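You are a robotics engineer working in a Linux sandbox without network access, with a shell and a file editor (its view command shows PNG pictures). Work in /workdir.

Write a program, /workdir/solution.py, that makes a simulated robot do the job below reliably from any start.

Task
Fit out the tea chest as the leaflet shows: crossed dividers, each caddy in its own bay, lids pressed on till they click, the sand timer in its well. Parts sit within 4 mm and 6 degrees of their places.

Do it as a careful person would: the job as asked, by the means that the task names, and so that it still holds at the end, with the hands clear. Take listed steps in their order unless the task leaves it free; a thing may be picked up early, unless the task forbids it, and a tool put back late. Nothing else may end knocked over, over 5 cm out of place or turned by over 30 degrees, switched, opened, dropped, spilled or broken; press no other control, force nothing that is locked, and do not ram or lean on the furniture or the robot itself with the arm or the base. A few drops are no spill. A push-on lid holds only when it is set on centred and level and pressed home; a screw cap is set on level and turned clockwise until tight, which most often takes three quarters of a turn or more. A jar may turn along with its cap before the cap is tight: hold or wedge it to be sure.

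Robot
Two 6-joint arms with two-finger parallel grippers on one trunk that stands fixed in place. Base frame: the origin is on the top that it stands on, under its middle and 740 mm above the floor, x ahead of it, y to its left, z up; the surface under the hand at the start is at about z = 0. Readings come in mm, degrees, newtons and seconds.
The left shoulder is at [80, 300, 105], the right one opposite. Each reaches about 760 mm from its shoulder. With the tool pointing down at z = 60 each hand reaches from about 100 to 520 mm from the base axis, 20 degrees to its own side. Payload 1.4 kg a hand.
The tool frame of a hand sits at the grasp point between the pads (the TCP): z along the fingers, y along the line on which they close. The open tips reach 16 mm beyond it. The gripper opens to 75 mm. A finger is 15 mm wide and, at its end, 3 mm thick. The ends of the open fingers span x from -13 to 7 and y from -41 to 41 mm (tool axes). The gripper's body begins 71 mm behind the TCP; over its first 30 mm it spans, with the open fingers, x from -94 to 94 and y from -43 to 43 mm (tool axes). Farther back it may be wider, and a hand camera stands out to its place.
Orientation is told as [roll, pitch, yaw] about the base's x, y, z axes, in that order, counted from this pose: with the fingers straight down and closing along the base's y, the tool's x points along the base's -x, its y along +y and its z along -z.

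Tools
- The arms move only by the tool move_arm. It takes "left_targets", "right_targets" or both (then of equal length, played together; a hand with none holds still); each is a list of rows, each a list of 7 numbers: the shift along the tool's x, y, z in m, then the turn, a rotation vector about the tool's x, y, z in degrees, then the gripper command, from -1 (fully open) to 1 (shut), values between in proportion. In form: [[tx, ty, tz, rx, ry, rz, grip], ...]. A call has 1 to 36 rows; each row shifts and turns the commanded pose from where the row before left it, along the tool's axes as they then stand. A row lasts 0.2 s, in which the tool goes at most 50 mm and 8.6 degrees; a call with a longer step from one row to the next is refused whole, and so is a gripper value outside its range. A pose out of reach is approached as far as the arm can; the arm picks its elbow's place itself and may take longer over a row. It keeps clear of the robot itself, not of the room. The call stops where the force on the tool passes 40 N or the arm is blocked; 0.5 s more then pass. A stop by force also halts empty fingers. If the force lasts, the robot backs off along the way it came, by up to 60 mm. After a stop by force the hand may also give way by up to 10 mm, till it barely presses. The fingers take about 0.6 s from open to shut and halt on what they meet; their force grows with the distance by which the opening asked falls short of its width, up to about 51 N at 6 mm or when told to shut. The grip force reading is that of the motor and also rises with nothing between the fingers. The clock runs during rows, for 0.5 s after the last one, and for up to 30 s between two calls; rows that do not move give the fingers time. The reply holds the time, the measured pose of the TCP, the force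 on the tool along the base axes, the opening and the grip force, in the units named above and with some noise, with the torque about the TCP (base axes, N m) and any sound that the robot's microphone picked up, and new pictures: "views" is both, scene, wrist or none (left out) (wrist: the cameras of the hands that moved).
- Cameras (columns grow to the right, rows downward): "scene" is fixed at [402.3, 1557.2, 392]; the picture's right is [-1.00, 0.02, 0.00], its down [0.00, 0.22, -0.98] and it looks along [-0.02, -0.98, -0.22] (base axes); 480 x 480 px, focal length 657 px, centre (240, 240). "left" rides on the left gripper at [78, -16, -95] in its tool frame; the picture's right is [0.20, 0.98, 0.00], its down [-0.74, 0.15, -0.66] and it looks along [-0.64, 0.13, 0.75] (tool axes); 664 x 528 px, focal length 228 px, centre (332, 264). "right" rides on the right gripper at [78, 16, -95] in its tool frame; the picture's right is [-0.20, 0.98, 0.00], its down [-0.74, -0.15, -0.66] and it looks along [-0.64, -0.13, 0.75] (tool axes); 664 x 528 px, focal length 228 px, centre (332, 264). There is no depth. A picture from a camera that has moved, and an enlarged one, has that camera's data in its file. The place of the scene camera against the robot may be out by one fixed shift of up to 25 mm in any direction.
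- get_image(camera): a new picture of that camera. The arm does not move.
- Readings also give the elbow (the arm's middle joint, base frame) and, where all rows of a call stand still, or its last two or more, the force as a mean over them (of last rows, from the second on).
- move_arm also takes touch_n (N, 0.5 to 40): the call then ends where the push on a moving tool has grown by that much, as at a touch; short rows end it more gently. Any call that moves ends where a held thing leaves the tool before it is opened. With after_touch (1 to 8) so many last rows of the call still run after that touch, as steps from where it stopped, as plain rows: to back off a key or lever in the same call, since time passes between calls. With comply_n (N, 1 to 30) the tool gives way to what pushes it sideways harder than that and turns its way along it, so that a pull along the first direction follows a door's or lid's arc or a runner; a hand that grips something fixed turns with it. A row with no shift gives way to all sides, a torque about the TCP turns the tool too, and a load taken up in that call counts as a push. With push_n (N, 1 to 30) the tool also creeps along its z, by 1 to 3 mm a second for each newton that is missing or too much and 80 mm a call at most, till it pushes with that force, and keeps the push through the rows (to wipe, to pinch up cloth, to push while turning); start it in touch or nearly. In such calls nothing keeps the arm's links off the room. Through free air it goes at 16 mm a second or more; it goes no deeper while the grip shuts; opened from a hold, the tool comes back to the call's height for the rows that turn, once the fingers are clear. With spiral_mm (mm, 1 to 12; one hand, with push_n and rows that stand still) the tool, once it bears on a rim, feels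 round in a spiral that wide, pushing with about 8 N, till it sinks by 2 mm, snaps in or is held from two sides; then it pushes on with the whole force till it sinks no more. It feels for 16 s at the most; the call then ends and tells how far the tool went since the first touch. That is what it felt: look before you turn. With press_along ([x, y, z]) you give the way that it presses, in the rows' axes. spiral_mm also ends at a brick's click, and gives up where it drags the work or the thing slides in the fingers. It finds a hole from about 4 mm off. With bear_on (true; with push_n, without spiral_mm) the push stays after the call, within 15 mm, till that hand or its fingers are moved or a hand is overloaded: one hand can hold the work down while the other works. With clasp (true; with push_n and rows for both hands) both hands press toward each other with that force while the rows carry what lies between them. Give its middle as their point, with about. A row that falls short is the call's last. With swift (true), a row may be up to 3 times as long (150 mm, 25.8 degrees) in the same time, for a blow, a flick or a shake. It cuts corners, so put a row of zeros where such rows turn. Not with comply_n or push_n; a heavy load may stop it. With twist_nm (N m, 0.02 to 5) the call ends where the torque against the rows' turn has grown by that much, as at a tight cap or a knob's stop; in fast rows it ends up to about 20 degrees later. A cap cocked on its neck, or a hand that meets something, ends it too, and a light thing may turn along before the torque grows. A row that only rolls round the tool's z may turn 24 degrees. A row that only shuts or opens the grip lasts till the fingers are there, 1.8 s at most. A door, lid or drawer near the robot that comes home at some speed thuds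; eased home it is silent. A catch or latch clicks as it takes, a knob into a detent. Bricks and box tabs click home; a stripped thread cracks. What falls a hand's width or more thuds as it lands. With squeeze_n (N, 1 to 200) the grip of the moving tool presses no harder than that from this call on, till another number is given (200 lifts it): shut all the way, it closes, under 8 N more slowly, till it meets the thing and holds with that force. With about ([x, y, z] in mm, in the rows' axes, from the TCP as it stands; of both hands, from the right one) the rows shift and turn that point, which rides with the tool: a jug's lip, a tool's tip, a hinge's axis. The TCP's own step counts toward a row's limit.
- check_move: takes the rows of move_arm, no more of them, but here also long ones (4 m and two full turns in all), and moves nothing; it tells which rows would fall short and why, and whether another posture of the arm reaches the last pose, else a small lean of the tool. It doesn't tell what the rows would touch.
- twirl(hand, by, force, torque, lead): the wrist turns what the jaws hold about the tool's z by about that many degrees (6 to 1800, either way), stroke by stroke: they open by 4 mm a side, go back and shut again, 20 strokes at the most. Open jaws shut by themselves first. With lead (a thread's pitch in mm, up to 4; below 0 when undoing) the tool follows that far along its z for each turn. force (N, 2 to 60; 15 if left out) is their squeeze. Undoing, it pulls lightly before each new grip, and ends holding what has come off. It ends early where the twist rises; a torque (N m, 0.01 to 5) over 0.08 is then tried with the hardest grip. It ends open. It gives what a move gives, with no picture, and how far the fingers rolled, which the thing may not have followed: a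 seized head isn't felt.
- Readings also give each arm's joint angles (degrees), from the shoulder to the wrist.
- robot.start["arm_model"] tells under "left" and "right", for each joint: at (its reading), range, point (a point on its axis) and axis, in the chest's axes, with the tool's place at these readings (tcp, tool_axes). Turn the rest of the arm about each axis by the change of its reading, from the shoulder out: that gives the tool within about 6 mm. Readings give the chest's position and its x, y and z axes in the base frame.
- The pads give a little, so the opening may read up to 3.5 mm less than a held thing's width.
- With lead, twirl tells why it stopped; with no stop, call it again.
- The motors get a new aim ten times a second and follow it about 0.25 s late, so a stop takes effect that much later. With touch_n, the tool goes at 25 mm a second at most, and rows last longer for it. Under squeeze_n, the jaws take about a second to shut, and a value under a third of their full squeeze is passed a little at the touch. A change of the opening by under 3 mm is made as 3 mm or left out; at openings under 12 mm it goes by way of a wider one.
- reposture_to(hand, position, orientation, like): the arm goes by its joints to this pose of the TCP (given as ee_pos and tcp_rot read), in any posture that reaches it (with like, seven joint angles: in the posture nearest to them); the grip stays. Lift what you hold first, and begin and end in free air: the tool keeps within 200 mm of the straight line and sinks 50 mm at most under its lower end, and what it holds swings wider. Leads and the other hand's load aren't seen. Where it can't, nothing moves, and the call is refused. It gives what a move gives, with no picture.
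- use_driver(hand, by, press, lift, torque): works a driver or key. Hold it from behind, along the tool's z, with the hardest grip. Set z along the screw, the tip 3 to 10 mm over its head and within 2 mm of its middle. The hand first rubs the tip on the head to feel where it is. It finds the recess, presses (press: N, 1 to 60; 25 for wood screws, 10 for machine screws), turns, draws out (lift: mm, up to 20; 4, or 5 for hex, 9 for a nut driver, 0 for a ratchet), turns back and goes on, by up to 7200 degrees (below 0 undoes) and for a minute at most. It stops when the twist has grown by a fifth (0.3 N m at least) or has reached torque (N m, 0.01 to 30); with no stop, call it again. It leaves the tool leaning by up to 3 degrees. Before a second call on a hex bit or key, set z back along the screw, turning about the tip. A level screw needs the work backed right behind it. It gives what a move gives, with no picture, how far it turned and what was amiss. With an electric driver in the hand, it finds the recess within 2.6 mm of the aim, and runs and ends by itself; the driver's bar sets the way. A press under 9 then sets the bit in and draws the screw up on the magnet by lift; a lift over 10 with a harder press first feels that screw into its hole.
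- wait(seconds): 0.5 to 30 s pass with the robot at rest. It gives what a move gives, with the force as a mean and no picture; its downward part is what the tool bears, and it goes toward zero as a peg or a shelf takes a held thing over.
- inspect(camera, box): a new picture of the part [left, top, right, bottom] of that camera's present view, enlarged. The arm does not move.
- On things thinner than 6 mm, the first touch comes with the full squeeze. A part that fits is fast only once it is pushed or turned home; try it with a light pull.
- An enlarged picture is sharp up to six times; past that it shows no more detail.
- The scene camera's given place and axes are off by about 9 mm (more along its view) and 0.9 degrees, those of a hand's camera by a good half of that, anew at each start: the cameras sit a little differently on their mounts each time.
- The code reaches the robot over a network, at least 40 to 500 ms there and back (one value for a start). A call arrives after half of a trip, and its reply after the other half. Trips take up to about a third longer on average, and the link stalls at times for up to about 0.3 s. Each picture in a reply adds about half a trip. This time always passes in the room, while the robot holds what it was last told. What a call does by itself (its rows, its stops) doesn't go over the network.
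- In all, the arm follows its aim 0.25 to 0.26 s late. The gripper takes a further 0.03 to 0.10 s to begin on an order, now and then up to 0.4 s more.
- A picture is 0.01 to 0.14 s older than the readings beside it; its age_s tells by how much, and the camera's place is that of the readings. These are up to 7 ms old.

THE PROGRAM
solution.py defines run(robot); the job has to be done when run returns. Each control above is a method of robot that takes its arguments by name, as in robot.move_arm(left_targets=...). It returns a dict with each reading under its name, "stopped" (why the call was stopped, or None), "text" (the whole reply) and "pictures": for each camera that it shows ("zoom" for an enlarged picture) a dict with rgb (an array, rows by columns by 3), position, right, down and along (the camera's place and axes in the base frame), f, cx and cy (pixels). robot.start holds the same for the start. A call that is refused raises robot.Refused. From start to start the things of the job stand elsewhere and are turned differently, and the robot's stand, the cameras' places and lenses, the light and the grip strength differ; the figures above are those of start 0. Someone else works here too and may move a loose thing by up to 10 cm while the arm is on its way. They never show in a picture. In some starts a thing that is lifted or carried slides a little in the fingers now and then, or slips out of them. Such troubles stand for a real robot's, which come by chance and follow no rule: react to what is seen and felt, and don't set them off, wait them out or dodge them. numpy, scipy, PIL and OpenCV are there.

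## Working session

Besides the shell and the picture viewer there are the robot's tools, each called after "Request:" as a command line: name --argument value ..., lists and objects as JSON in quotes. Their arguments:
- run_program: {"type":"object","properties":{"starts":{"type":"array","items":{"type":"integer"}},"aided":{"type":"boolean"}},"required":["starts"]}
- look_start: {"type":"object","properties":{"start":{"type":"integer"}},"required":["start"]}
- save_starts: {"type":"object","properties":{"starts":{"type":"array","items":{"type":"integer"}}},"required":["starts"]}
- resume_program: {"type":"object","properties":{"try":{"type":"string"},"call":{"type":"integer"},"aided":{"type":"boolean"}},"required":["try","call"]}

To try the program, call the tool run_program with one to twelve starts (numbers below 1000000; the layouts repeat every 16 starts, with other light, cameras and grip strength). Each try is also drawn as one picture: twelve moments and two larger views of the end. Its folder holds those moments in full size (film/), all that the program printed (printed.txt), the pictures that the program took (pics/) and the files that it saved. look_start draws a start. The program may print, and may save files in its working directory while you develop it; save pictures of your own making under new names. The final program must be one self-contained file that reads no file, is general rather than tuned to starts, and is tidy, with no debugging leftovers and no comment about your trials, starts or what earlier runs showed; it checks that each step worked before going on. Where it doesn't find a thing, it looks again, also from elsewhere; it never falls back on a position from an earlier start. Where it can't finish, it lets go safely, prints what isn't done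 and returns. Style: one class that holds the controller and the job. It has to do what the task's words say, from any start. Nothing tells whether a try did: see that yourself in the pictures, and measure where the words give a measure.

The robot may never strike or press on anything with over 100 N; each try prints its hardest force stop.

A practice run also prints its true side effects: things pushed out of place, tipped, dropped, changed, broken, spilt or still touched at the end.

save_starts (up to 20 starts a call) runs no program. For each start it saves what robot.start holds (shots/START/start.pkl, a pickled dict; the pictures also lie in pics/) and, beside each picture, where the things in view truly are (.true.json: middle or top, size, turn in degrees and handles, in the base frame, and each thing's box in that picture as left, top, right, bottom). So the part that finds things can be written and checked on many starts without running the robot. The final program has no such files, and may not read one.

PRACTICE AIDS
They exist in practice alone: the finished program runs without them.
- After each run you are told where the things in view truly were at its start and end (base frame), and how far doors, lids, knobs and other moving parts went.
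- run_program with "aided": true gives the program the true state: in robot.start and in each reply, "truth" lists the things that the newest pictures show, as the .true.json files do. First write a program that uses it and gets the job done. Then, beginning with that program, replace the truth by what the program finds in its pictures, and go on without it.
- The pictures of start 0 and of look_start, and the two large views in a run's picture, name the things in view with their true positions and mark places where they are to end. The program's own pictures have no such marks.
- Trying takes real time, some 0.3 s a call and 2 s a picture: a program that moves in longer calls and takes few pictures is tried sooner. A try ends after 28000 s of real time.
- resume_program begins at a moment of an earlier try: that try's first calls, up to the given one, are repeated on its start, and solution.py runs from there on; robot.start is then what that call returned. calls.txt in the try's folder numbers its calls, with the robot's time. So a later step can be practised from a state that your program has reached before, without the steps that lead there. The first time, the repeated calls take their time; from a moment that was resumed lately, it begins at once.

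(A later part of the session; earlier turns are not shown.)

```bash
cd /workdir && ls && wc -l src/*.py && cat src/a_geometry.py src/b_shapes.py
```

```text
build.py
cal.pkl
col.pkl
dev.py
dev0.py
dv.py
e1.py
e2.py
e3.py
e4.py
ed.py
fit.py
fits.py
fric.py
kin.py
kin2.py
kin3.py
kin4.py
kin5.pkl
kin5.py
kin6.py
kin7.py
lathefit.py
ld.py
lg
maps.py
mont.py
moves.py
p1.py
p2.py
pics
plan.py
pr.py
pr2.py
press.py
rec.py
replay.py
rng
rp
runs
shots
slides.py
solution.py
src
src_ctx2
src_ctx4
start0
t1.py
t2.py
t3.py
t4.py
t5.py
t6.py
t7.py
th.py
tr.py
trace.py
truth.py
v
vis0.py
wig
x1.py
x2.py
x3.py
x4.py
yaw.py
  131 src/a_geometry.py
  209 src/b_shapes.py
  250 src/c_vision.py
 1013 src/d_fitter.py
 1603 total
"""Fits out the tea chest: crossed dividers, four caddies, their lids and the sand timer.

Lengths are in mm and angles in degrees. A pose is a 4 x 4 matrix; most helpers also take
stacks of poses. Things are found by matching their known shapes to the hand cameras' pictures.
"""
from contextlib import suppress
from itertools import product
from types import SimpleNamespace

import cv2
import numpy as np
from numpy.linalg import inv, norm
from scipy import ndimage
from scipy.optimize import least_squares
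from scipy.spatial import ConvexHull
from scipy.spatial.transform import Rotation

# ---------------------------------------------------------------------------- poses

X, Y, Z = range(3)
DOWN = np.diag([-1.0, 1.0, -1.0, 1.0])


def shift(x=0.0, y=0.0, z=0.0):
    offset = np.stack(np.broadcast_arrays(x, y, z), -1)
    pose = np.tile(np.eye(4), offset.shape[:-1] + (1, 1))
    pose[..., :3, 3] = offset
    return pose


def turn(axis, angle):
    angle = np.radians(angle)
    pose = np.tile(np.eye(4), np.shape(angle) + (1, 1))
    i, j = (axis + 1) % 3, (axis + 2) % 3
    pose[..., i, i] = pose[..., j, j] = np.cos(angle)
    pose[..., j, i], pose[..., i, j] = np.sin(angle), -np.sin(angle)
    return pose


def to_pose(step):
    """The pose of a shift and a rotation vector."""
    step = np.array(step, float)
    pose = shift(step[..., 0], step[..., 1], step[..., 2])
    spin = Rotation.from_rotvec(step[..., 3:].reshape(-1, 3), degrees=True)
    pose[..., :3, :3] = spin.as_matrix().reshape(step.shape[:-1] + (3, 3))
    return pose


def to_step(pose):
    spin = Rotation.from_matrix(pose[..., :3, :3]).as_rotvec(degrees=True)
    return np.concatenate([pose[..., :3, 3], spin], -1)


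def moved(pose, points):
    """Points (n x 3) carried by a pose, or by each pose of a stack."""
    return np.asarray(points) @ np.swapaxes(pose[..., :3, :3], -1, -2) + pose[..., None, :3, 3]


def wrapped(angle):
    return (angle + 180) % 360 - 180


def bearing(vector):
    return np.degrees(np.arctan2(vector[..., Y], vector[..., X]))


def heading(pose):
    return bearing(pose[..., :3, X])


def lean(pose):
    return np.degrees(np.arccos(np.clip(pose[..., Z, Z], -1, 1)))


def grid(*axes):
    return [values.ravel() for values in np.meshgrid(*axes, indexing="ij")]


# ---------------------------------------------------------------------------- the arms

SHOULDER, UPPER_ARM, FOREARM, ELBOW_CRANK, WRIST = 20.0, 264.0, 252.24, 13.76, 74.0
TCP_OFFSET = np.array([44.0, 0.0, 166.3])
JOINT_AXES = (Z, Y, Y, Y, X, Z)


def link_poses(joints):
    """The poses of the six links and of the tool, in the frame of the arm's foot."""
    q = np.moveaxis(np.asarray(joints, float), -1, 0)
    poses = [turn(Z, q[0])]
    for link in (shift(x=SHOULDER) @ turn(Y, q[1]),
                 shift(z=UPPER_ARM) @ turn(Y, q[2] - ELBOW_CRANK),
                 shift(z=FOREARM) @ turn(Y, q[3] + ELBOW_CRANK - 180),
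                 shift(z=-WRIST) @ turn(X, q[4]),
                 turn(Z, q[5]),
                 DOWN @ shift(*TCP_OFFSET)):
        poses.append(poses[-1] @ link)
    return poses


def joints_for(tool):
    """The inverse of link_poses; the elbow is straight where the pose is too far away."""
    wrist = tool[..., :3, 3] - tool[..., :3, :3] @ TCP_OFFSET
    swing = bearing(wrist)
    rest = turn(Z, -swing) @ tool @ DOWN
    pitch = np.arctan2(rest[..., X, Z], rest[..., Z, Z])
    side = -np.arcsin(np.clip(rest[..., Y, Z], -1, 1))
    roll = np.arctan2(rest[..., Y, X], rest[..., Y, Y])
    out = norm(wrist[..., :2], axis=-1) - SHOULDER + WRIST * np.sin(pitch)
    up = wrist[..., Z] + WRIST * np.cos(pitch)
    cosine = (out ** 2 + up ** 2 - UPPER_ARM ** 2 - FOREARM ** 2) / (2 * UPPER_ARM * FOREARM)
    bend = np.arccos(np.clip(cosine, -1, 1))
    lift = np.arctan2(out, up) - np.arctan2(FOREARM * np.sin(bend), UPPER_ARM + FOREARM * cosine)
    lift, bend, pitch, side, roll = np.degrees([lift, bend, pitch, side, roll])
    bend = bend + ELBOW_CRANK
    return np.stack([swing, lift, bend, pitch + 180 - lift - bend, side, roll], -1)


def jacobian(joints):
    """The tool's shift and turn (rows) for one radian of each joint (columns)."""
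    *links, tool = link_poses(joints)
    return np.stack([np.concatenate([np.cross(link[..., :3, axis], (tool - link)[..., :3, 3]),
                                     link[..., :3, axis]], -1)
                     for link, axis in zip(links, JOINT_AXES)], -1)


def levers(joints):
    """The lever (m) of the hand's weight about each joint."""
    links = link_poses(joints)
    middle = moved(links[5], [(0, 0, -50)])[..., 0, :]
    return np.stack([np.cross(link[..., :3, axis], link[..., :3, 3] - middle)[..., Z]
                     for link, axis in zip(links, JOINT_AXES)], -1) / 1000
# ---------------------------------------------------------------------------- shapes
# A shape is a set of convex, coloured solids and of short edge pieces. An edge piece is a row
# of its middle, its run and a flag that tells if it shows inside the outline too.

def solid(colour, corners):
    corners = np.array(corners, float)
    planes = np.unique(ConvexHull(corners).equations.round(5), axis=0)
    return SimpleNamespace(colour=colour, corners=corners, planes=planes)


def block(colour, xs, ys, zs):
    return solid(colour, list(product(xs, ys, zs)))


def lathe(colour, *profile):
    return solid(colour, np.vstack([ring(r, z, count=24)[:, :3] for r, z in profile]))


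def line(*corners, sharp=True, pitch=6.0):
    pieces = []
    for start, end in zip(np.array(corners[:-1], float), np.array(corners[1:], float)):
        count = max(1, round(norm(end - start) / pitch))
        run = (end - start) / count
        pieces += [[*(start + (k + 0.5) * run), *run, sharp] for k in range(count)]
    return np.array(pieces)


def frame(xs, ys, z, **style):
    return line(*[(xs[i], ys[j], z) for i, j in ((0, 0), (1, 0), (1, 1), (0, 1), (0, 0))], **style)


def ring(radius, z, x=0.0, sharp=True, count=48):
    angle = np.arange(count) * 2 * np.pi / count
    run, same = 2 * np.pi * radius / count, np.ones(count)
    return np.c_[x + radius * np.cos(angle), radius * np.sin(angle), z * same,
                 -run * np.sin(angle), run * np.cos(angle), 0 * same, sharp * same]


def moved_edges(pose, edges):
    return np.c_[moved(pose, edges[:, :3]), edges[:, 3:6] @ pose[:3, :3].T, edges[:, 6]]


def make_shape(solids, edges, drums=(), band=2.0):
    """drums: (radius, foot, top) of round parts; band: how far from the outline colours count."""
    corners = np.vstack([part.corners for part in solids])
    middle = (corners.min(0) + corners.max(0)) / 2
    return SimpleNamespace(solids=solids, edges=np.vstack(edges), drums=drums, band=band,
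                           corners=corners, middle=middle, height=corners[:, Z].max(),
                           radius=norm(corners - middle, axis=1).max())


def joined(shape, other, pose):
    """The shape with another one on it."""
    solids = [solid(part.colour, moved(pose, part.corners)) for part in other.solids]
    return make_shape(shape.solids + solids, [shape.edges, moved_edges(pose, other.edges)],
                      shape.drums, shape.band)


CHEST_FLOOR, CHEST_RIM, WELL_RIM, WELL_X, BAY, DIVIDER_END = 9.0, 52.0, 34.0, 90.0, 29.5, 60.5


def chest_shape():
    outer, inner, end, groove = 67.0, 56.0, 112.0, 3.5
    full, tall = (-outer, outer), (0, CHEST_RIM)
    plinth = (-outer - 4, end + 4), (-outer - 4, outer + 4)
    solids = [block("mahogany", *plinth, (2.5, 5.5)),
              block("mahogany", (outer, end), full, (0, WELL_RIM))]
    edges = [frame(full, full, CHEST_RIM), ring(14.9, WELL_RIM, x=WELL_X, count=28),
             frame(*plinth, 2.5, sharp=False, pitch=12), frame(*plinth, 5.5, sharp=False, pitch=12),
             line(*[(x, y, WELL_RIM) for x, y in
                    ((outer, outer), (end, outer), (end, -outer), (outer, -outer))])]
    for side in (-1, 1):
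        wall = (side * inner, side * outer)
        solids += [block("mahogany", wall, full, tall), block("mahogany", full, wall, tall)]
        edges += [line((x, side * outer, foot), (x, side * outer, top)) for x, foot, top in
                  ((-outer, 10, CHEST_RIM), (outer, WELL_RIM, CHEST_RIM), (end, 10, WELL_RIM))]
        half_wall = np.vstack([
            line((inner, side * 6, CHEST_RIM), (inner, side * inner, CHEST_RIM)),
            line((inner, side * groove, 20), (inner, side * groove, 48))])
        edges += [moved_edges(turn(Z, angle), half_wall) for angle in (0, 90, 180, 270)]
    return make_shape(solids, edges, band=5.0)


def divider_shape(colour, slot_on_top):
    long, thick, tall, slot = DIVIDER_END, (-3.0, 3.0), 43.0, 3.5
    mouth, back = (tall, 0.0) if slot_on_top else (0.0, tall)
    solids = [block(colour, (-long, long), thick, (back, tall / 2))]
    edges = [line((-long, y, back), (long, y, back), pitch=5) for y in thick]
    for side in (-1, 1):
        near, far = side * slot, side * long
        solids.append(block(colour, (near, far), thick, (0, tall)))
        edges += [line((near, y, tall / 2), (near, y, mouth), (far, y, mouth), (far, y, back),
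                       pitch=4) for y in thick]
        edges += [line((far, -2, z), (far, 2, z), pitch=2) for z in (0, tall)]
    return make_shape(solids, edges)


def stand_shape():
    plate = (-45, 45), (-50, 50)
    solids = [block("wood", *plate, (0, 8))]
    edges = [frame(*plate, 8), frame(*plate, 0, sharp=False)]
    for y in (-33.5, -18.5, 18.5, 33.5):
        solids.append(block("wood", (-40, 40), (y - 4, y + 4), (0, 20)))
        edges.append(frame((-40, 40), (y - 4, y + 4), 20, pitch=10))
    return make_shape(solids, edges, band=3.0)


def caddy_shape(colour):
    return make_shape([lathe(colour, (23.1, 0), (25.1, 2), (25.1, 73.5), (24.7, 74))],
                      [ring(22, 74), ring(24.7, 74), ring(25.1, 2, sharp=False)], [(25.1, 2, 73.5)])


def lid_shape():
    brim, plug = ((25, 7), (25, 9), (18, 11.3), (5, 13)), ((20.3, 0), (21.7, 3), (21.7, 7))
    knob, neck = ((8, 17), (8, 26), (7, 27), (2, 28)), ((5, 10), (5, 18))
    return make_shape([lathe("yellow", *profile) for profile in (brim, plug, knob, neck)],
                      [ring(*brim[1]), ring(*brim[0], sharp=False), ring(*plug[0], sharp=False),
                       ring(*knob[0], count=20), ring(*knob[1], count=20), ring(*knob[2], sharp=False, count=16)],
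                      [(8, 17, 26)])


def timer_shape():
    return make_shape([lathe("yellow", (14, 69), (14, 78)), lathe("yellow", (13, 0), (14, 1), (14, 8.2)),
                       lathe("glass", (13.5, 8.2), (13.5, 69))],
                      [ring(14, z, sharp=z > 1, count=32) for z in (78, 69, 8.2, 1)],
                      [(14, 1, 8.2), (14, 69, 78)])


def leaflet_shape():
    board = [(x, y, z) for x in (-210, 210) for y, z in ((-96, 2), (-94, 0), (45, 265), (47, 264))]
    prop = [(x, y, z) for x in (-170, 170) for y, z in ((-85, 0), (97, 0), (30, 215))]
    return make_shape([solid("paper", board), solid("paper", prop)],
                      [line(board[0], board[4], board[6], board[2], board[0], pitch=15)], band=6.0)


# Cuts through a finger: the depth, the back edge, the inner and the outer face.
FINGER = np.array([(16, -5.1, 0, 2.8), (-10.9, -27.8, 0.4, 7.6), (-45, -66, 0.4, 21.8), (-68, -97, 0.4, 23)])
FINGER_FRONT = 6.6


def hand_shape(opening):
    """The fingers and the gripper's body, in the tool frame."""
    solids = [block("black", (-94, 4), (-44, 44), (-100, -60)),
              block("black", (-74, -14), (-30, 30), (-200, -100))]
    edges = []
    for side in (-1, 1):
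        cuts = [[(x, side * (opening / 2 + y), z) for x in (FINGER_FRONT, back) for y in faces]
                for z, back, *faces in FINGER]
        solids += [solid("black", lower + upper) for lower, upper in zip(cuts, cuts[1:])]
        edges += [line(*[cut[k] for cut in cuts[:count]], sharp=False, pitch=4)
                  for k, count in ((0, 2), (1, 3), (2, 2))]
        edges += [line(cuts[0][0], cuts[0][k], sharp=False, pitch=pitch) for k, pitch in ((1, 1), (2, 3))]
    return make_shape(solids, edges)


def finger_points(opening):
    """Points on the fingers' faces, closest together at the tips."""
    depth, part, face, side = grid((16, 11, 5, -2, -11, -22, -34, -45, -68), (0, 0.3, 0.65, 1),
                                   (0, 1), (-1, 1))
    back, thick = (np.interp(-depth, -FINGER[:, 0], FINGER[:, column]) for column in (1, 3))
    return np.c_[back + part * (FINGER_FRONT - back), side * (opening / 2 + face * thick), depth]


def robot_shape(idle_side):
    """The camera mast, the arms' feet and the arm that stays folded."""
    mast = [(x - 0.47 * z, y, z) for x in (-12, 30) for y in (-18, 18) for z in (30, 700)]
    solids = [lathe("black", (48, 0), (48, 35), (30, 75)), solid("black", mast)]
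    solids += [block("black", (15, 105), (y - 45, y + 45), (0, 140)) for y in (-300, 300)]
    idle = (idle_side * 250, idle_side * 350)
    solids += [block("black", (-110, 110), idle, (100, 400)), block("black", (0, 290), idle, (215, 520))]
    return make_shape(solids, [np.zeros((0, 7))])


COLOURS = ("red", "green", "blue", "yellow")
DIVIDERS = ("pale divider", "dark divider")
CADDIES = tuple(f"{colour} caddy" for colour in COLOURS)
LIDS = tuple(f"lid {number}" for number in range(1, 5))
IN_STAND = {"pale divider": shift(0, 26, 8), "dark divider": shift(0, -26, 8)}
SHAPES = {"chest": chest_shape(), "stand": stand_shape(), "leaflet": leaflet_shape(), "sand timer": timer_shape(),
          "pale divider": divider_shape("wood", True), "dark divider": divider_shape("walnut", False),
          **{name: caddy_shape(colour) for name, colour in zip(CADDIES, COLOURS)},
          **dict.fromkeys(LIDS, lid_shape())}
WALL = make_shape([block("paper", (-1500, 1500), (120, 900), (0, 900))], [np.zeros((0, 7))])


def cast(shape, eye, rays, grown=0.0):
    """Where rays from the eye enter each solid, in ray lengths; infinite where they miss."""
    entries = []
    for part in shape.solids:
        height = part.planes[:, :3] @ eye + part.planes[:, 3] - grown
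        rate = rays @ part.planes[:, :3].T
        crossing = -height / np.where(rate == 0, 1e-12, rate)
        enter = np.where(rate < 0, crossing, 0).max(1)
        leave = np.where(rate >= 0, crossing, np.inf).min(1)
        entries.append(np.where(enter < leave, enter, np.inf))
    return np.array(entries)


def distance(shape, pose, points, cap=60.0):
    """How far points are from a shape at least (capped); below zero inside it."""
    local = moved(inv(pose), points.reshape(-1, 3))
    gaps = np.full(len(local), cap)
    near = ((local > shape.corners.min(0) - cap) & (local < shape.corners.max(0) + cap)).all(1)
    close = local[near].T
    gaps[near] = np.min([(part.planes[:, :3] @ close + part.planes[:, 3:]).max(0)
                         for part in shape.solids], axis=0, initial=cap)
    return gaps.reshape(points.shape[:-1])
```

```bash
cd /workdir && cat src/c_vision.py && cat build.py dev.py ed.py
```

```text
# ---------------------------------------------------------------------------- pictures

TABLE_RGB = np.array([88.0, 104.5, 123.0])
ANY = (-999, 999)
PAINTS = {  # ranges of hue, saturation and value once the table has been scaled to TABLE_RGB
    "table": ((203, 221), (0.2, 0.37), ANY),
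    "mahogany": ((-12, 20), (0.17, 2), ANY),
    "walnut": ((2, 27), (0.1, 0.5), ANY),
    "wood": ((27, 56), (0.13, 0.62), ANY),
    "red": ((-28, 5), (0.3, 2), ANY),
    "green": ((105, 185), (0.2, 2), ANY),
    "blue": ((205, 240), (0.41, 2), ANY),
    "yellow": ((35, 64), (0.3, 2), ANY),
    "paper": (ANY, (-1, 0.16), (70, 999)),
    "ink": ((-40, 65), (0.14, 2), ANY),
    "black": (ANY, (-1, 0.24), (-99, 70)),
    "glass": (ANY, (2, 3), ANY),
}


def table_gains(picture):
    """The gains that bring the blue table, which fills most of the picture's top, to TABLE_RGB."""
    pixels = cv2.blur(picture["rgb"], (5, 5))[:200:4, 100:-100:4].reshape(-1, 3) + 1.0
    blueness = pixels[:, 2] / pixels[:, 0]
    table = np.abs(blueness / np.percentile(blueness, 80) - 1) < 0.05
    return TABLE_RGB / np.median(pixels[table], axis=0)


def make_view(picture, gains):
    rgb = (picture["rgb"] * gains).astype(np.float32)
    hsv = cv2.cvtColor(cv2.GaussianBlur(rgb, (0, 0), 0.8), cv2.COLOR_RGB2HSV)
    hsv[..., 0] = (hsv[..., 0] + 60) % 360 - 60
    return SimpleNamespace(rgb=rgb.astype(np.float16), hsv=hsv.astype(np.float16), masks={}, focal=picture["f"],
                           centre=np.array([picture["cx"], picture["cy"]]) - 0.5, size=np.array(rgb.shape[1::-1]))


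def mask(view, colour):
    """How much each pixel has that colour, from 0 to 255."""
    if colour not in view.masks:
        share = np.ones(view.rgb.shape[:2], np.float32)
        for channel, ((low, high), soft) in enumerate(zip(PAINTS[colour], (6, 0.08, 20))):
            value = view.hsv[..., channel].astype(np.float32)
            share *= np.clip(np.minimum(value - low, high - value) / soft + 0.5, 0, 1)
        view.masks[colour] = (255 * share).astype(np.uint8)
    return view.masks[colour]


def pixels_of(view, points):
    local = (points - view.camera[:3, 3]) @ view.camera[:3, :3]
    return view.focal * local[..., :2] / np.maximum(local[..., 2:], 1.0) + view.centre


def rays_of(view, pixels):
    return np.c_[(pixels - view.centre) / view.focal, np.ones(len(pixels))] @ view.camera[:3, :3].T


def read(image, pixels):
    """The image's values at pixels (rows x columns x 2)."""
    return cv2.remap(image.astype(np.float32), np.clip(pixels, -9, 9999).astype(np.float32), None,
                     cv2.INTER_LINEAR, borderMode=cv2.BORDER_REPLICATE)


def painted(view, colour, pixels):
    """How much these pixels have that colour, from 0 to 1."""
    return read(mask(view, colour), pixels) / 255


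def in_frame(view, pixels):
    return ((pixels > 3) & (pixels < view.size - 4)).all(-1)


def in_sight(view, points, screens):
    """Which points lie in the picture and not behind one of the screens (shapes with poses)."""
    clear = in_frame(view, pixels_of(view, points))
    eye = view.camera[:3, 3]
    rays = points - eye
    for shape, pose in screens:
        middle = moved(pose, [shape.middle])[0] - eye
        along = np.clip(rays @ middle / (rays ** 2).sum(1), 0, 1)
        near = clear & (norm(rays * along[:, None] - middle, axis=1) < shape.radius + 2)
        if near.any():
            entries = cast(shape, moved(inv(pose), [eye])[0], rays[near] @ pose[:3, :3], grown=1.2)
            clear[near] = entries.min(0) > 1
    return clear


def facing_edges(view, shape, pose):
    """The edge pieces that the shape itself does not hide.

    inward points into the shape where a piece is on its outline and is zero elsewhere.
    """
    eye = moved(inv(pose), [view.camera[:3, 3]])[0]
    edges = [shape.edges]
    for (radius, foot, top), side in product(shape.drums, (-1, 1)):
        if norm(eye[:2]) > radius:
            angle = np.arctan2(eye[Y], eye[X]) + side * np.arccos(radius / norm(eye[:2]))
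            x, y = radius * np.cos(angle), radius * np.sin(angle)
            edges.append(line((x, y, foot), (x, y, top), pitch=3))
    edges = np.vstack(edges)
    edges = edges[cast(shape, eye, edges[:, :3] - eye, grown=-0.25).min(0) > 1]
    rays = edges[:, :3] - eye
    across = np.cross(rays, edges[:, 3:6])
    across /= norm(across, axis=1, keepdims=True) + 1e-9
    one, other = (cast(shape, eye, rays + 0.45 * side * across) for side in (1, -1))
    side = np.isfinite(one.min(0)) * 1.0 - np.isfinite(other.min(0))
    colours = np.array([part.colour for part in shape.solids])[np.minimum(one, other).argmin(0)]
    keep = (side != 0) | (edges[:, 6] > 0)
    edges = moved_edges(pose, edges[keep])
    return SimpleNamespace(points=edges[:, :3], runs=edges[:, 3:6], side=side[keep],
                           inward=(across * side[:, None])[keep] @ pose[:3, :3].T,
                           colours=colours[keep])


def subset(edges, keep):
    return SimpleNamespace(**{key: value[keep] for key, value in vars(edges).items()})


def colour_scores(view, shape, pose, shifts, screens):
    """For each shift: how well the colours change at the outline. Also the part of it in sight."""
    edges = facing_edges(view, shape, pose)
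    edges = subset(edges, (edges.side != 0) & (edges.colours != "glass"))
    clear = in_sight(view, edges.points, screens)
    scores = np.zeros(len(shifts))
    for colour, depth in product(set(edges.colours[clear]), (0.7, 1.6)):
        part = subset(edges, clear & (edges.colours == colour))
        inner, outer = (pixels_of(view, part.points + way * shape.band * part.inward + shifts[:, None])
                        for way in (depth, -depth))
        apart = 0.7 * (1 - painted(view, colour, outer)) + 0.3 * painted(view, "table", outer)
        scores += (painted(view, colour, inner) * apart * in_frame(view, inner)).sum(1) / 2
    return scores / max(clear.sum(), 1), clear.sum() / max(len(clear), 1)


def table_shifts(reach, pitch):
    steps = np.arange(-reach, reach + 0.1, pitch)
    return np.stack(grid(steps, steps, [0.0]), -1)


def blobs(view, shape, level=0.0):
    """Places at that height where a patch of the shape's first colour could be that shape."""
    part = shape.solids[0]
    patches = (mask(view, part.colour) > 127).astype(np.uint8)
    patches = cv2.morphologyEx(patches, cv2.MORPH_OPEN, np.ones((3, 3), np.uint8))
    _, _, stats, middles = cv2.connectedComponentsWithStats(patches)
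    rays = rays_of(view, middles[1:])
    depth = (level + part.corners[:, Z].mean() - view.camera[Z, 3]) / np.minimum(rays[:, Z], -1e-3)
    area = stats[1:, cv2.CC_STAT_AREA] * (depth / view.focal) ** 2 / norm(rays, axis=1)
    share = area / np.prod(np.sort(np.ptp(part.corners, axis=0))[1:])
    likely = (share > 0.1) & (share < 4) & (depth > 0) & (depth * norm(rays, axis=1) < 750)
    return (view.camera[:3, 3] + rays * depth[:, None])[likely, :2]


def edge_peaks(view, edges, pixels, runs, normals, span, count=5):
    """The offsets (px) and strengths (0 to 1) of the clearest steps in colour across each piece."""
    offsets = np.arange(-span - 3, span + 3.1, 0.5)
    taps = (pixels[:, None, None] + offsets[:, None, None] * normals[:, None, None]
            + np.linspace(-0.35, 0.35, 5)[:, None] * runs[:, None, None]).reshape(len(pixels), -1, 2)
    profile = read(view.rgb, taps).reshape(len(pixels), -1, 5, 3).mean(2)
    slope = 2 * norm(ndimage.gaussian_filter1d(profile, 2.0, axis=1, order=1), axis=2)
    strength = slope / (slope + 1.5 + 0.03 * profile.mean(2))
    for colour in set(edges.colours[edges.side != 0]):
        rows = (edges.colours == colour) & (edges.side != 0)
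        share = painted(view, colour, taps[rows]).reshape(rows.sum(), -1, 5).mean(2)
        rise = 9 * ndimage.gaussian_filter1d(share, 3.0, axis=1, order=1) * edges.side[rows, None]
        strength[rows] *= 1 + 0.7 * np.clip(rise, -1, 1)
    before, here, after = slope[:, 5:-7], slope[:, 6:-6], slope[:, 7:-5]
    strength = strength[:, 6:-6] * ((here > before) & (here >= after)) / 1.7
    places = offsets[6:-6] + np.clip(
        0.25 * (before - after) / np.minimum(before - 2 * here + after, -1e-6), -0.5, 0.5)
    best = np.argsort(-strength, axis=1)[:, :count]
    return np.take_along_axis(places, best, 1), np.take_along_axis(strength, best, 1)


def best_step(rates, places, strengths, noise, starts, span):
    """The step (in units of its spread) that lays most edge pieces onto peaks."""
    def agree(steps, width):
        misses = places - (steps @ rates.T)[..., None]
        votes = strengths * np.exp(-0.5 * (misses / width[:, None]) ** 2)
        chosen = votes.argmax(2)[..., None]
        return (np.take_along_axis(values, chosen, 2)[..., 0] for values in (misses, votes))

    steps = starts
    for wide, kept in zip(span * np.array([0.2, 0.14, 0.1, 0.06, 0.03, 0, 0, 0]),
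                          (60, 40, 30, 20, 20, 10, 3, 1)):
        width = np.maximum(wide, 1.5 * noise)
        misses, votes = agree(steps, width)
        order = np.argsort(0.004 * (steps ** 2).sum(1) - votes.mean(1))[:kept]
        steps, misses, votes = steps[order], misses[order], votes[order]
        weights = votes / width ** 2
        firmness = (rates.T * weights[:, None]) @ rates
        pull = (weights * misses) @ rates - steps
        steps = steps + np.linalg.solve(firmness + np.eye(6), pull[..., None])[..., 0]
    return steps[0], firmness[0], np.clip(votes[0] / 0.3, 0, 1).mean()


def match(view, shape, pose, pivot, spread, screens):
    """Fits the shape's edges to the picture, or gives None if too few are in sight.

    The pose may be off by about spread (three shifts, three turns) in the axes of the pivot.
    """
    spread, step, anchor = np.array(spread, float), np.zeros(6), inv(pose) @ pivot
    for scatter in (1.0, 0.25, 0.0):
        axes = pivot @ to_pose(step * spread)
        edges = facing_edges(view, shape, axes @ inv(anchor))
        runs = (pixels_of(view, edges.points + edges.runs / 2)
                - pixels_of(view, edges.points - edges.runs / 2))
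        clear = in_sight(view, edges.points, screens) & (norm(runs, axis=1) > 0.3)
        if clear.sum() < 12:
            return None
        edges, runs = subset(edges, clear), runs[clear]
        pixels = pixels_of(view, edges.points)
        normals = np.c_[-runs[:, 1], runs[:, 0]] / norm(runs, axis=1, keepdims=True)
        nudged = moved(axes @ to_pose(np.diag(spread) / 100) @ inv(axes), edges.points)
        rates = 100 * ((pixels_of(view, nudged) - pixels) * normals).sum(2).T
        span = int(np.clip(3 * scatter * np.percentile(norm(rates, axis=1), 85), 4, 60))
        places, strengths = edge_peaks(view, edges, pixels, runs, normals, span)
        noise = np.hypot(0.45, 0.12 * view.focal / norm(edges.points - view.camera[:3, 3], axis=1))
        starts = np.random.default_rng(0).normal(size=(1 + int(1200 * scatter), 6))
        starts *= scatter * np.linspace(0, 1.6, len(starts))[:, None] ** 0.5
        step, firmness, quality = best_step(rates, places + (rates @ step)[:, None], strengths,
                                            noise, step + starts, span)
    return SimpleNamespace(pose=pivot @ to_pose(step * spread) @ inv(anchor), anchor=anchor,
                           firmness=firmness / np.outer(spread, spread), quality=quality,
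                           surprise=norm(step), share=clear.mean(), edges=edges)


def find_leaflet(views, chest, direction):
    """The pose beyond the chest at which the leaflet's eight drawings show best, and how well."""
    across, up, margin = grid(np.add.outer((-150, -50, 50, 150), (-20, 15)).ravel(), (60, 188), (-45, 50))
    ink, paper = (np.c_[across, 0.473 * way - 96, 0.881 * way + 2] for way in (up, up + margin))
    results = []
    for yaw in np.arange(direction - 180, direction, 4):
        poses = shift(*chest) @ turn(Z, yaw) @ shift(*grid(range(-300, 301, 12), range(180, 560, 10)))
        scores = np.zeros(len(poses))
        for view in views:
            dark, light = (pixels_of(view, moved(poses, spots)) for spots in (ink, paper))
            scores += (painted(view, "ink", dark) * painted(view, "paper", light)
                       * in_frame(view, dark) * in_frame(view, light)).mean(1) / len(views)
        results.append((poses[scores.argmax()], scores.max()))
    return max(results, key=lambda result: result[1])


def label_votes(view, pose, screens):
    """For each degree round a caddy: from 1 where its white label shows to -1 where its paint does."""
    points = moved(pose @ turn(Z, np.arange(360)), [(25.4, 0, z) for z in (61.5, 48, 67.5, 42)])
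    rays = view.camera[:3, 3] - points[:, 0]
    facing = np.cos(np.radians(bearing(rays) - heading(pose) - np.arange(360)))
    clear = in_sight(view, points.reshape(-1, 3), screens).reshape(360, -1).all(1)
    white = read(view.rgb, pixels_of(view, points)).min(2) + 5
    contrast = np.log(white[:, :2] / white[:, 2:]).min(1)
    return np.clip(contrast / 0.15 - 1.6, -1, 1) * np.clip(4 * facing - 1, 0, 1) * clear
import sys,glob
s='\n\n'.join(open(f).read().rstrip('\n')+'\n' for f in sorted(glob.glob('src/*.py')))
open('fit.py','w').write(s)
for f in sys.argv[1:]: s+='\n\n'+(open(f).read() if f.endswith('.py') else f)
open('solution.py','w').write(s)
import pickle, time
class Rec:
    def __init__(s,robot):
        s.r=robot;s.start=robot.start;s.Refused=robot.Refused;s.f=open('rec.pkl','wb');s.n=0;s.tag=None
        s.put('start',{},robot.start)
    def put(s,name,k,o):
        o=dict(o);o['pictures']={c:{a:b for a,b in p.items() if a!='rgb'} for c,p in o.get('pictures',{}).items()}
        pickle.dump(dict(n=s.n,name=name,args=k,out=o,tag=s.tag),s.f);s.f.flush();s.n+=1
    def __getattr__(s,name):
        def f(**k):
            o=getattr(s.r,name)(**k);s.put(name,k,o);return o
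        return f
np.set_printoptions(suppress=True,linewidth=200,precision=2)
def true_places(T):
    out={};lids=0
    for t in T:
        n=t['name'];P=shift(*t['centre'][:2],t['foot_top_z'][0])@turn(Z,t['yaw'])
        k={'tea chest':'chest','divider stand':'stand','caddy lid':'lid','tea caddy':'caddy'}.get(n,n)
        if k=='chest':P=P@shift(-22.5)
        if k=='stand':P=P@turn(Z,90)
        out.setdefault(k,[]).append(P)
    return out
class Dev(TeaChestFitter):
    def __init__(s,robot):
        super().__init__(robot);s.logf=open('log.txt','w');s.fitf=open('fits.pkl','wb');s.t0=time.process_time()
    def note(s,*a):
        print(f'[{s.robot.n} {time.process_time()-s.t0:.0f}s]',*[f'{x:.2f}' if isinstance(x,(float,np.floating)) else x for x in a],file=s.logf,flush=True)
    def err(s,name,P):
        k='lid' if name in LIDS else 'caddy' if name in CADDIES else name
        c=true_places(s.robot.truths).get(k)
        if not c: return None
        T=min(c,key=lambda T:norm(T[:3,3]-P[:3,3]));return np.r_[P[:3,3]-T[:3,3],wrapped(heading(P)-heading(T))].round(1)
    def report(s,name,R):
        R=sorted(R,key=lambda f:-f.belief);E=[s.err(name,f.pose) for f in R]
        bad=[(f,e) for f,e in zip(R,E) if e is None or norm(e[:2])>20 or(not s.shapes[name].drums and abs(e[3])>10)]
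        R and s.note('find',name,len(R),*[f'| b{f.belief:.2f} q{f.quality:.2f} c{f.colour:.2f} {e}' for f,e in list(zip(R,E))[:1]+bad[:1]])
    verbose=False
    def fit(s,view,name,pose,pivot,spread):
        f=super().fit(view,name,pose,pivot,spread)
        if s.verbose:
            pickle.dump(dict(n=getattr(view,'n',s.robot.n),name=name,pose=pose,pivot=pivot,spread=spread,camera=view.camera,mount=s.arm.mount,gains=s.arm.gains,opening=s.opening(),places=s.places,load=s.load,hold=s.hold,out=f.pose,quality=f.quality,arm=s.arm.name),s.fitf);s.fitf.flush()
            s.note(' fit',name,f'q{f.quality:.2f} c{f.colour:.2f} sh{f.share:.2f}',to_step(inv(pivot)@f.pose@inv(pose)@pivot).round(1))
            if not hasattr(view,'im'): view.im=np.clip(view.rgb*1.4,0,255).astype('u1')[...,::-1].copy();view.n=s.robot.n
            if f.share:
                for a in pixels_of(view,f.edges.points): cv2.circle(view.im,(int(a[0]+.5),int(a[1]+.5)),1,(0,255,0) if name!=s.load else (255,0,255),-1)
            cv2.imwrite(f'o{view.n:04d}.jpg',view.im)
        return f
    def send(s,aims,**k):
        r=super().send(aims,**k)
        x={a:b for a,b in s.reply.items() if a not in s.robot.start and 'mean force' not in a and 'joints allow' not in a and 'stopped' not in a}
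        if x or (s.reply['stopped'] and 'as much as was asked' not in s.reply['stopped']): s.note('REPLY',s.reply['stopped'],x)
        return r
    def reaches(s,tool):
        r=super().reaches(tool)
        if not r: s.note('unreachable',joints_at(s.arm,tool).round())
        return r
    def survey(s):
        super().survey();s.verbose=True
        s.note('misfit',s.misfit);s.note('errors',*s.arm.errors);s.note('chest',s.err('chest',s.places['chest']),'leaflet',s.err('leaflet',s.places['leaflet']))
class Rec2(Rec):
    truths=()
    def put(s,name,k,o):
        s.truths=list(o.get('truth',[]))+[t for t in s.truths if t not in o.get('truth',[])];super().put(name,k,o)
def run(robot):
    import traceback
    d=Dev(Rec2(robot))
    try: d.run()
    except Exception as e: d.note('CRASH',traceback.format_exc()[-700:])
    d.note('END',len(d.done),d.reply['clock'])
def sub(f,a,b,cnt=1):
    s=open(f).read();assert a in s,(f,a);open(f,'w').write(s.replace(a,b,cnt))
def between(f,a,b,new):
    s=open(f).read();i=s.index(a);j=s.index(b,i) if b else len(s);open(f,'w').write(s[:i]+new+s[j:])
A,B,C,D='src/a_geometry.py','src/b_shapes.py','src/c_vision.py','src/d_fitter.py'
```

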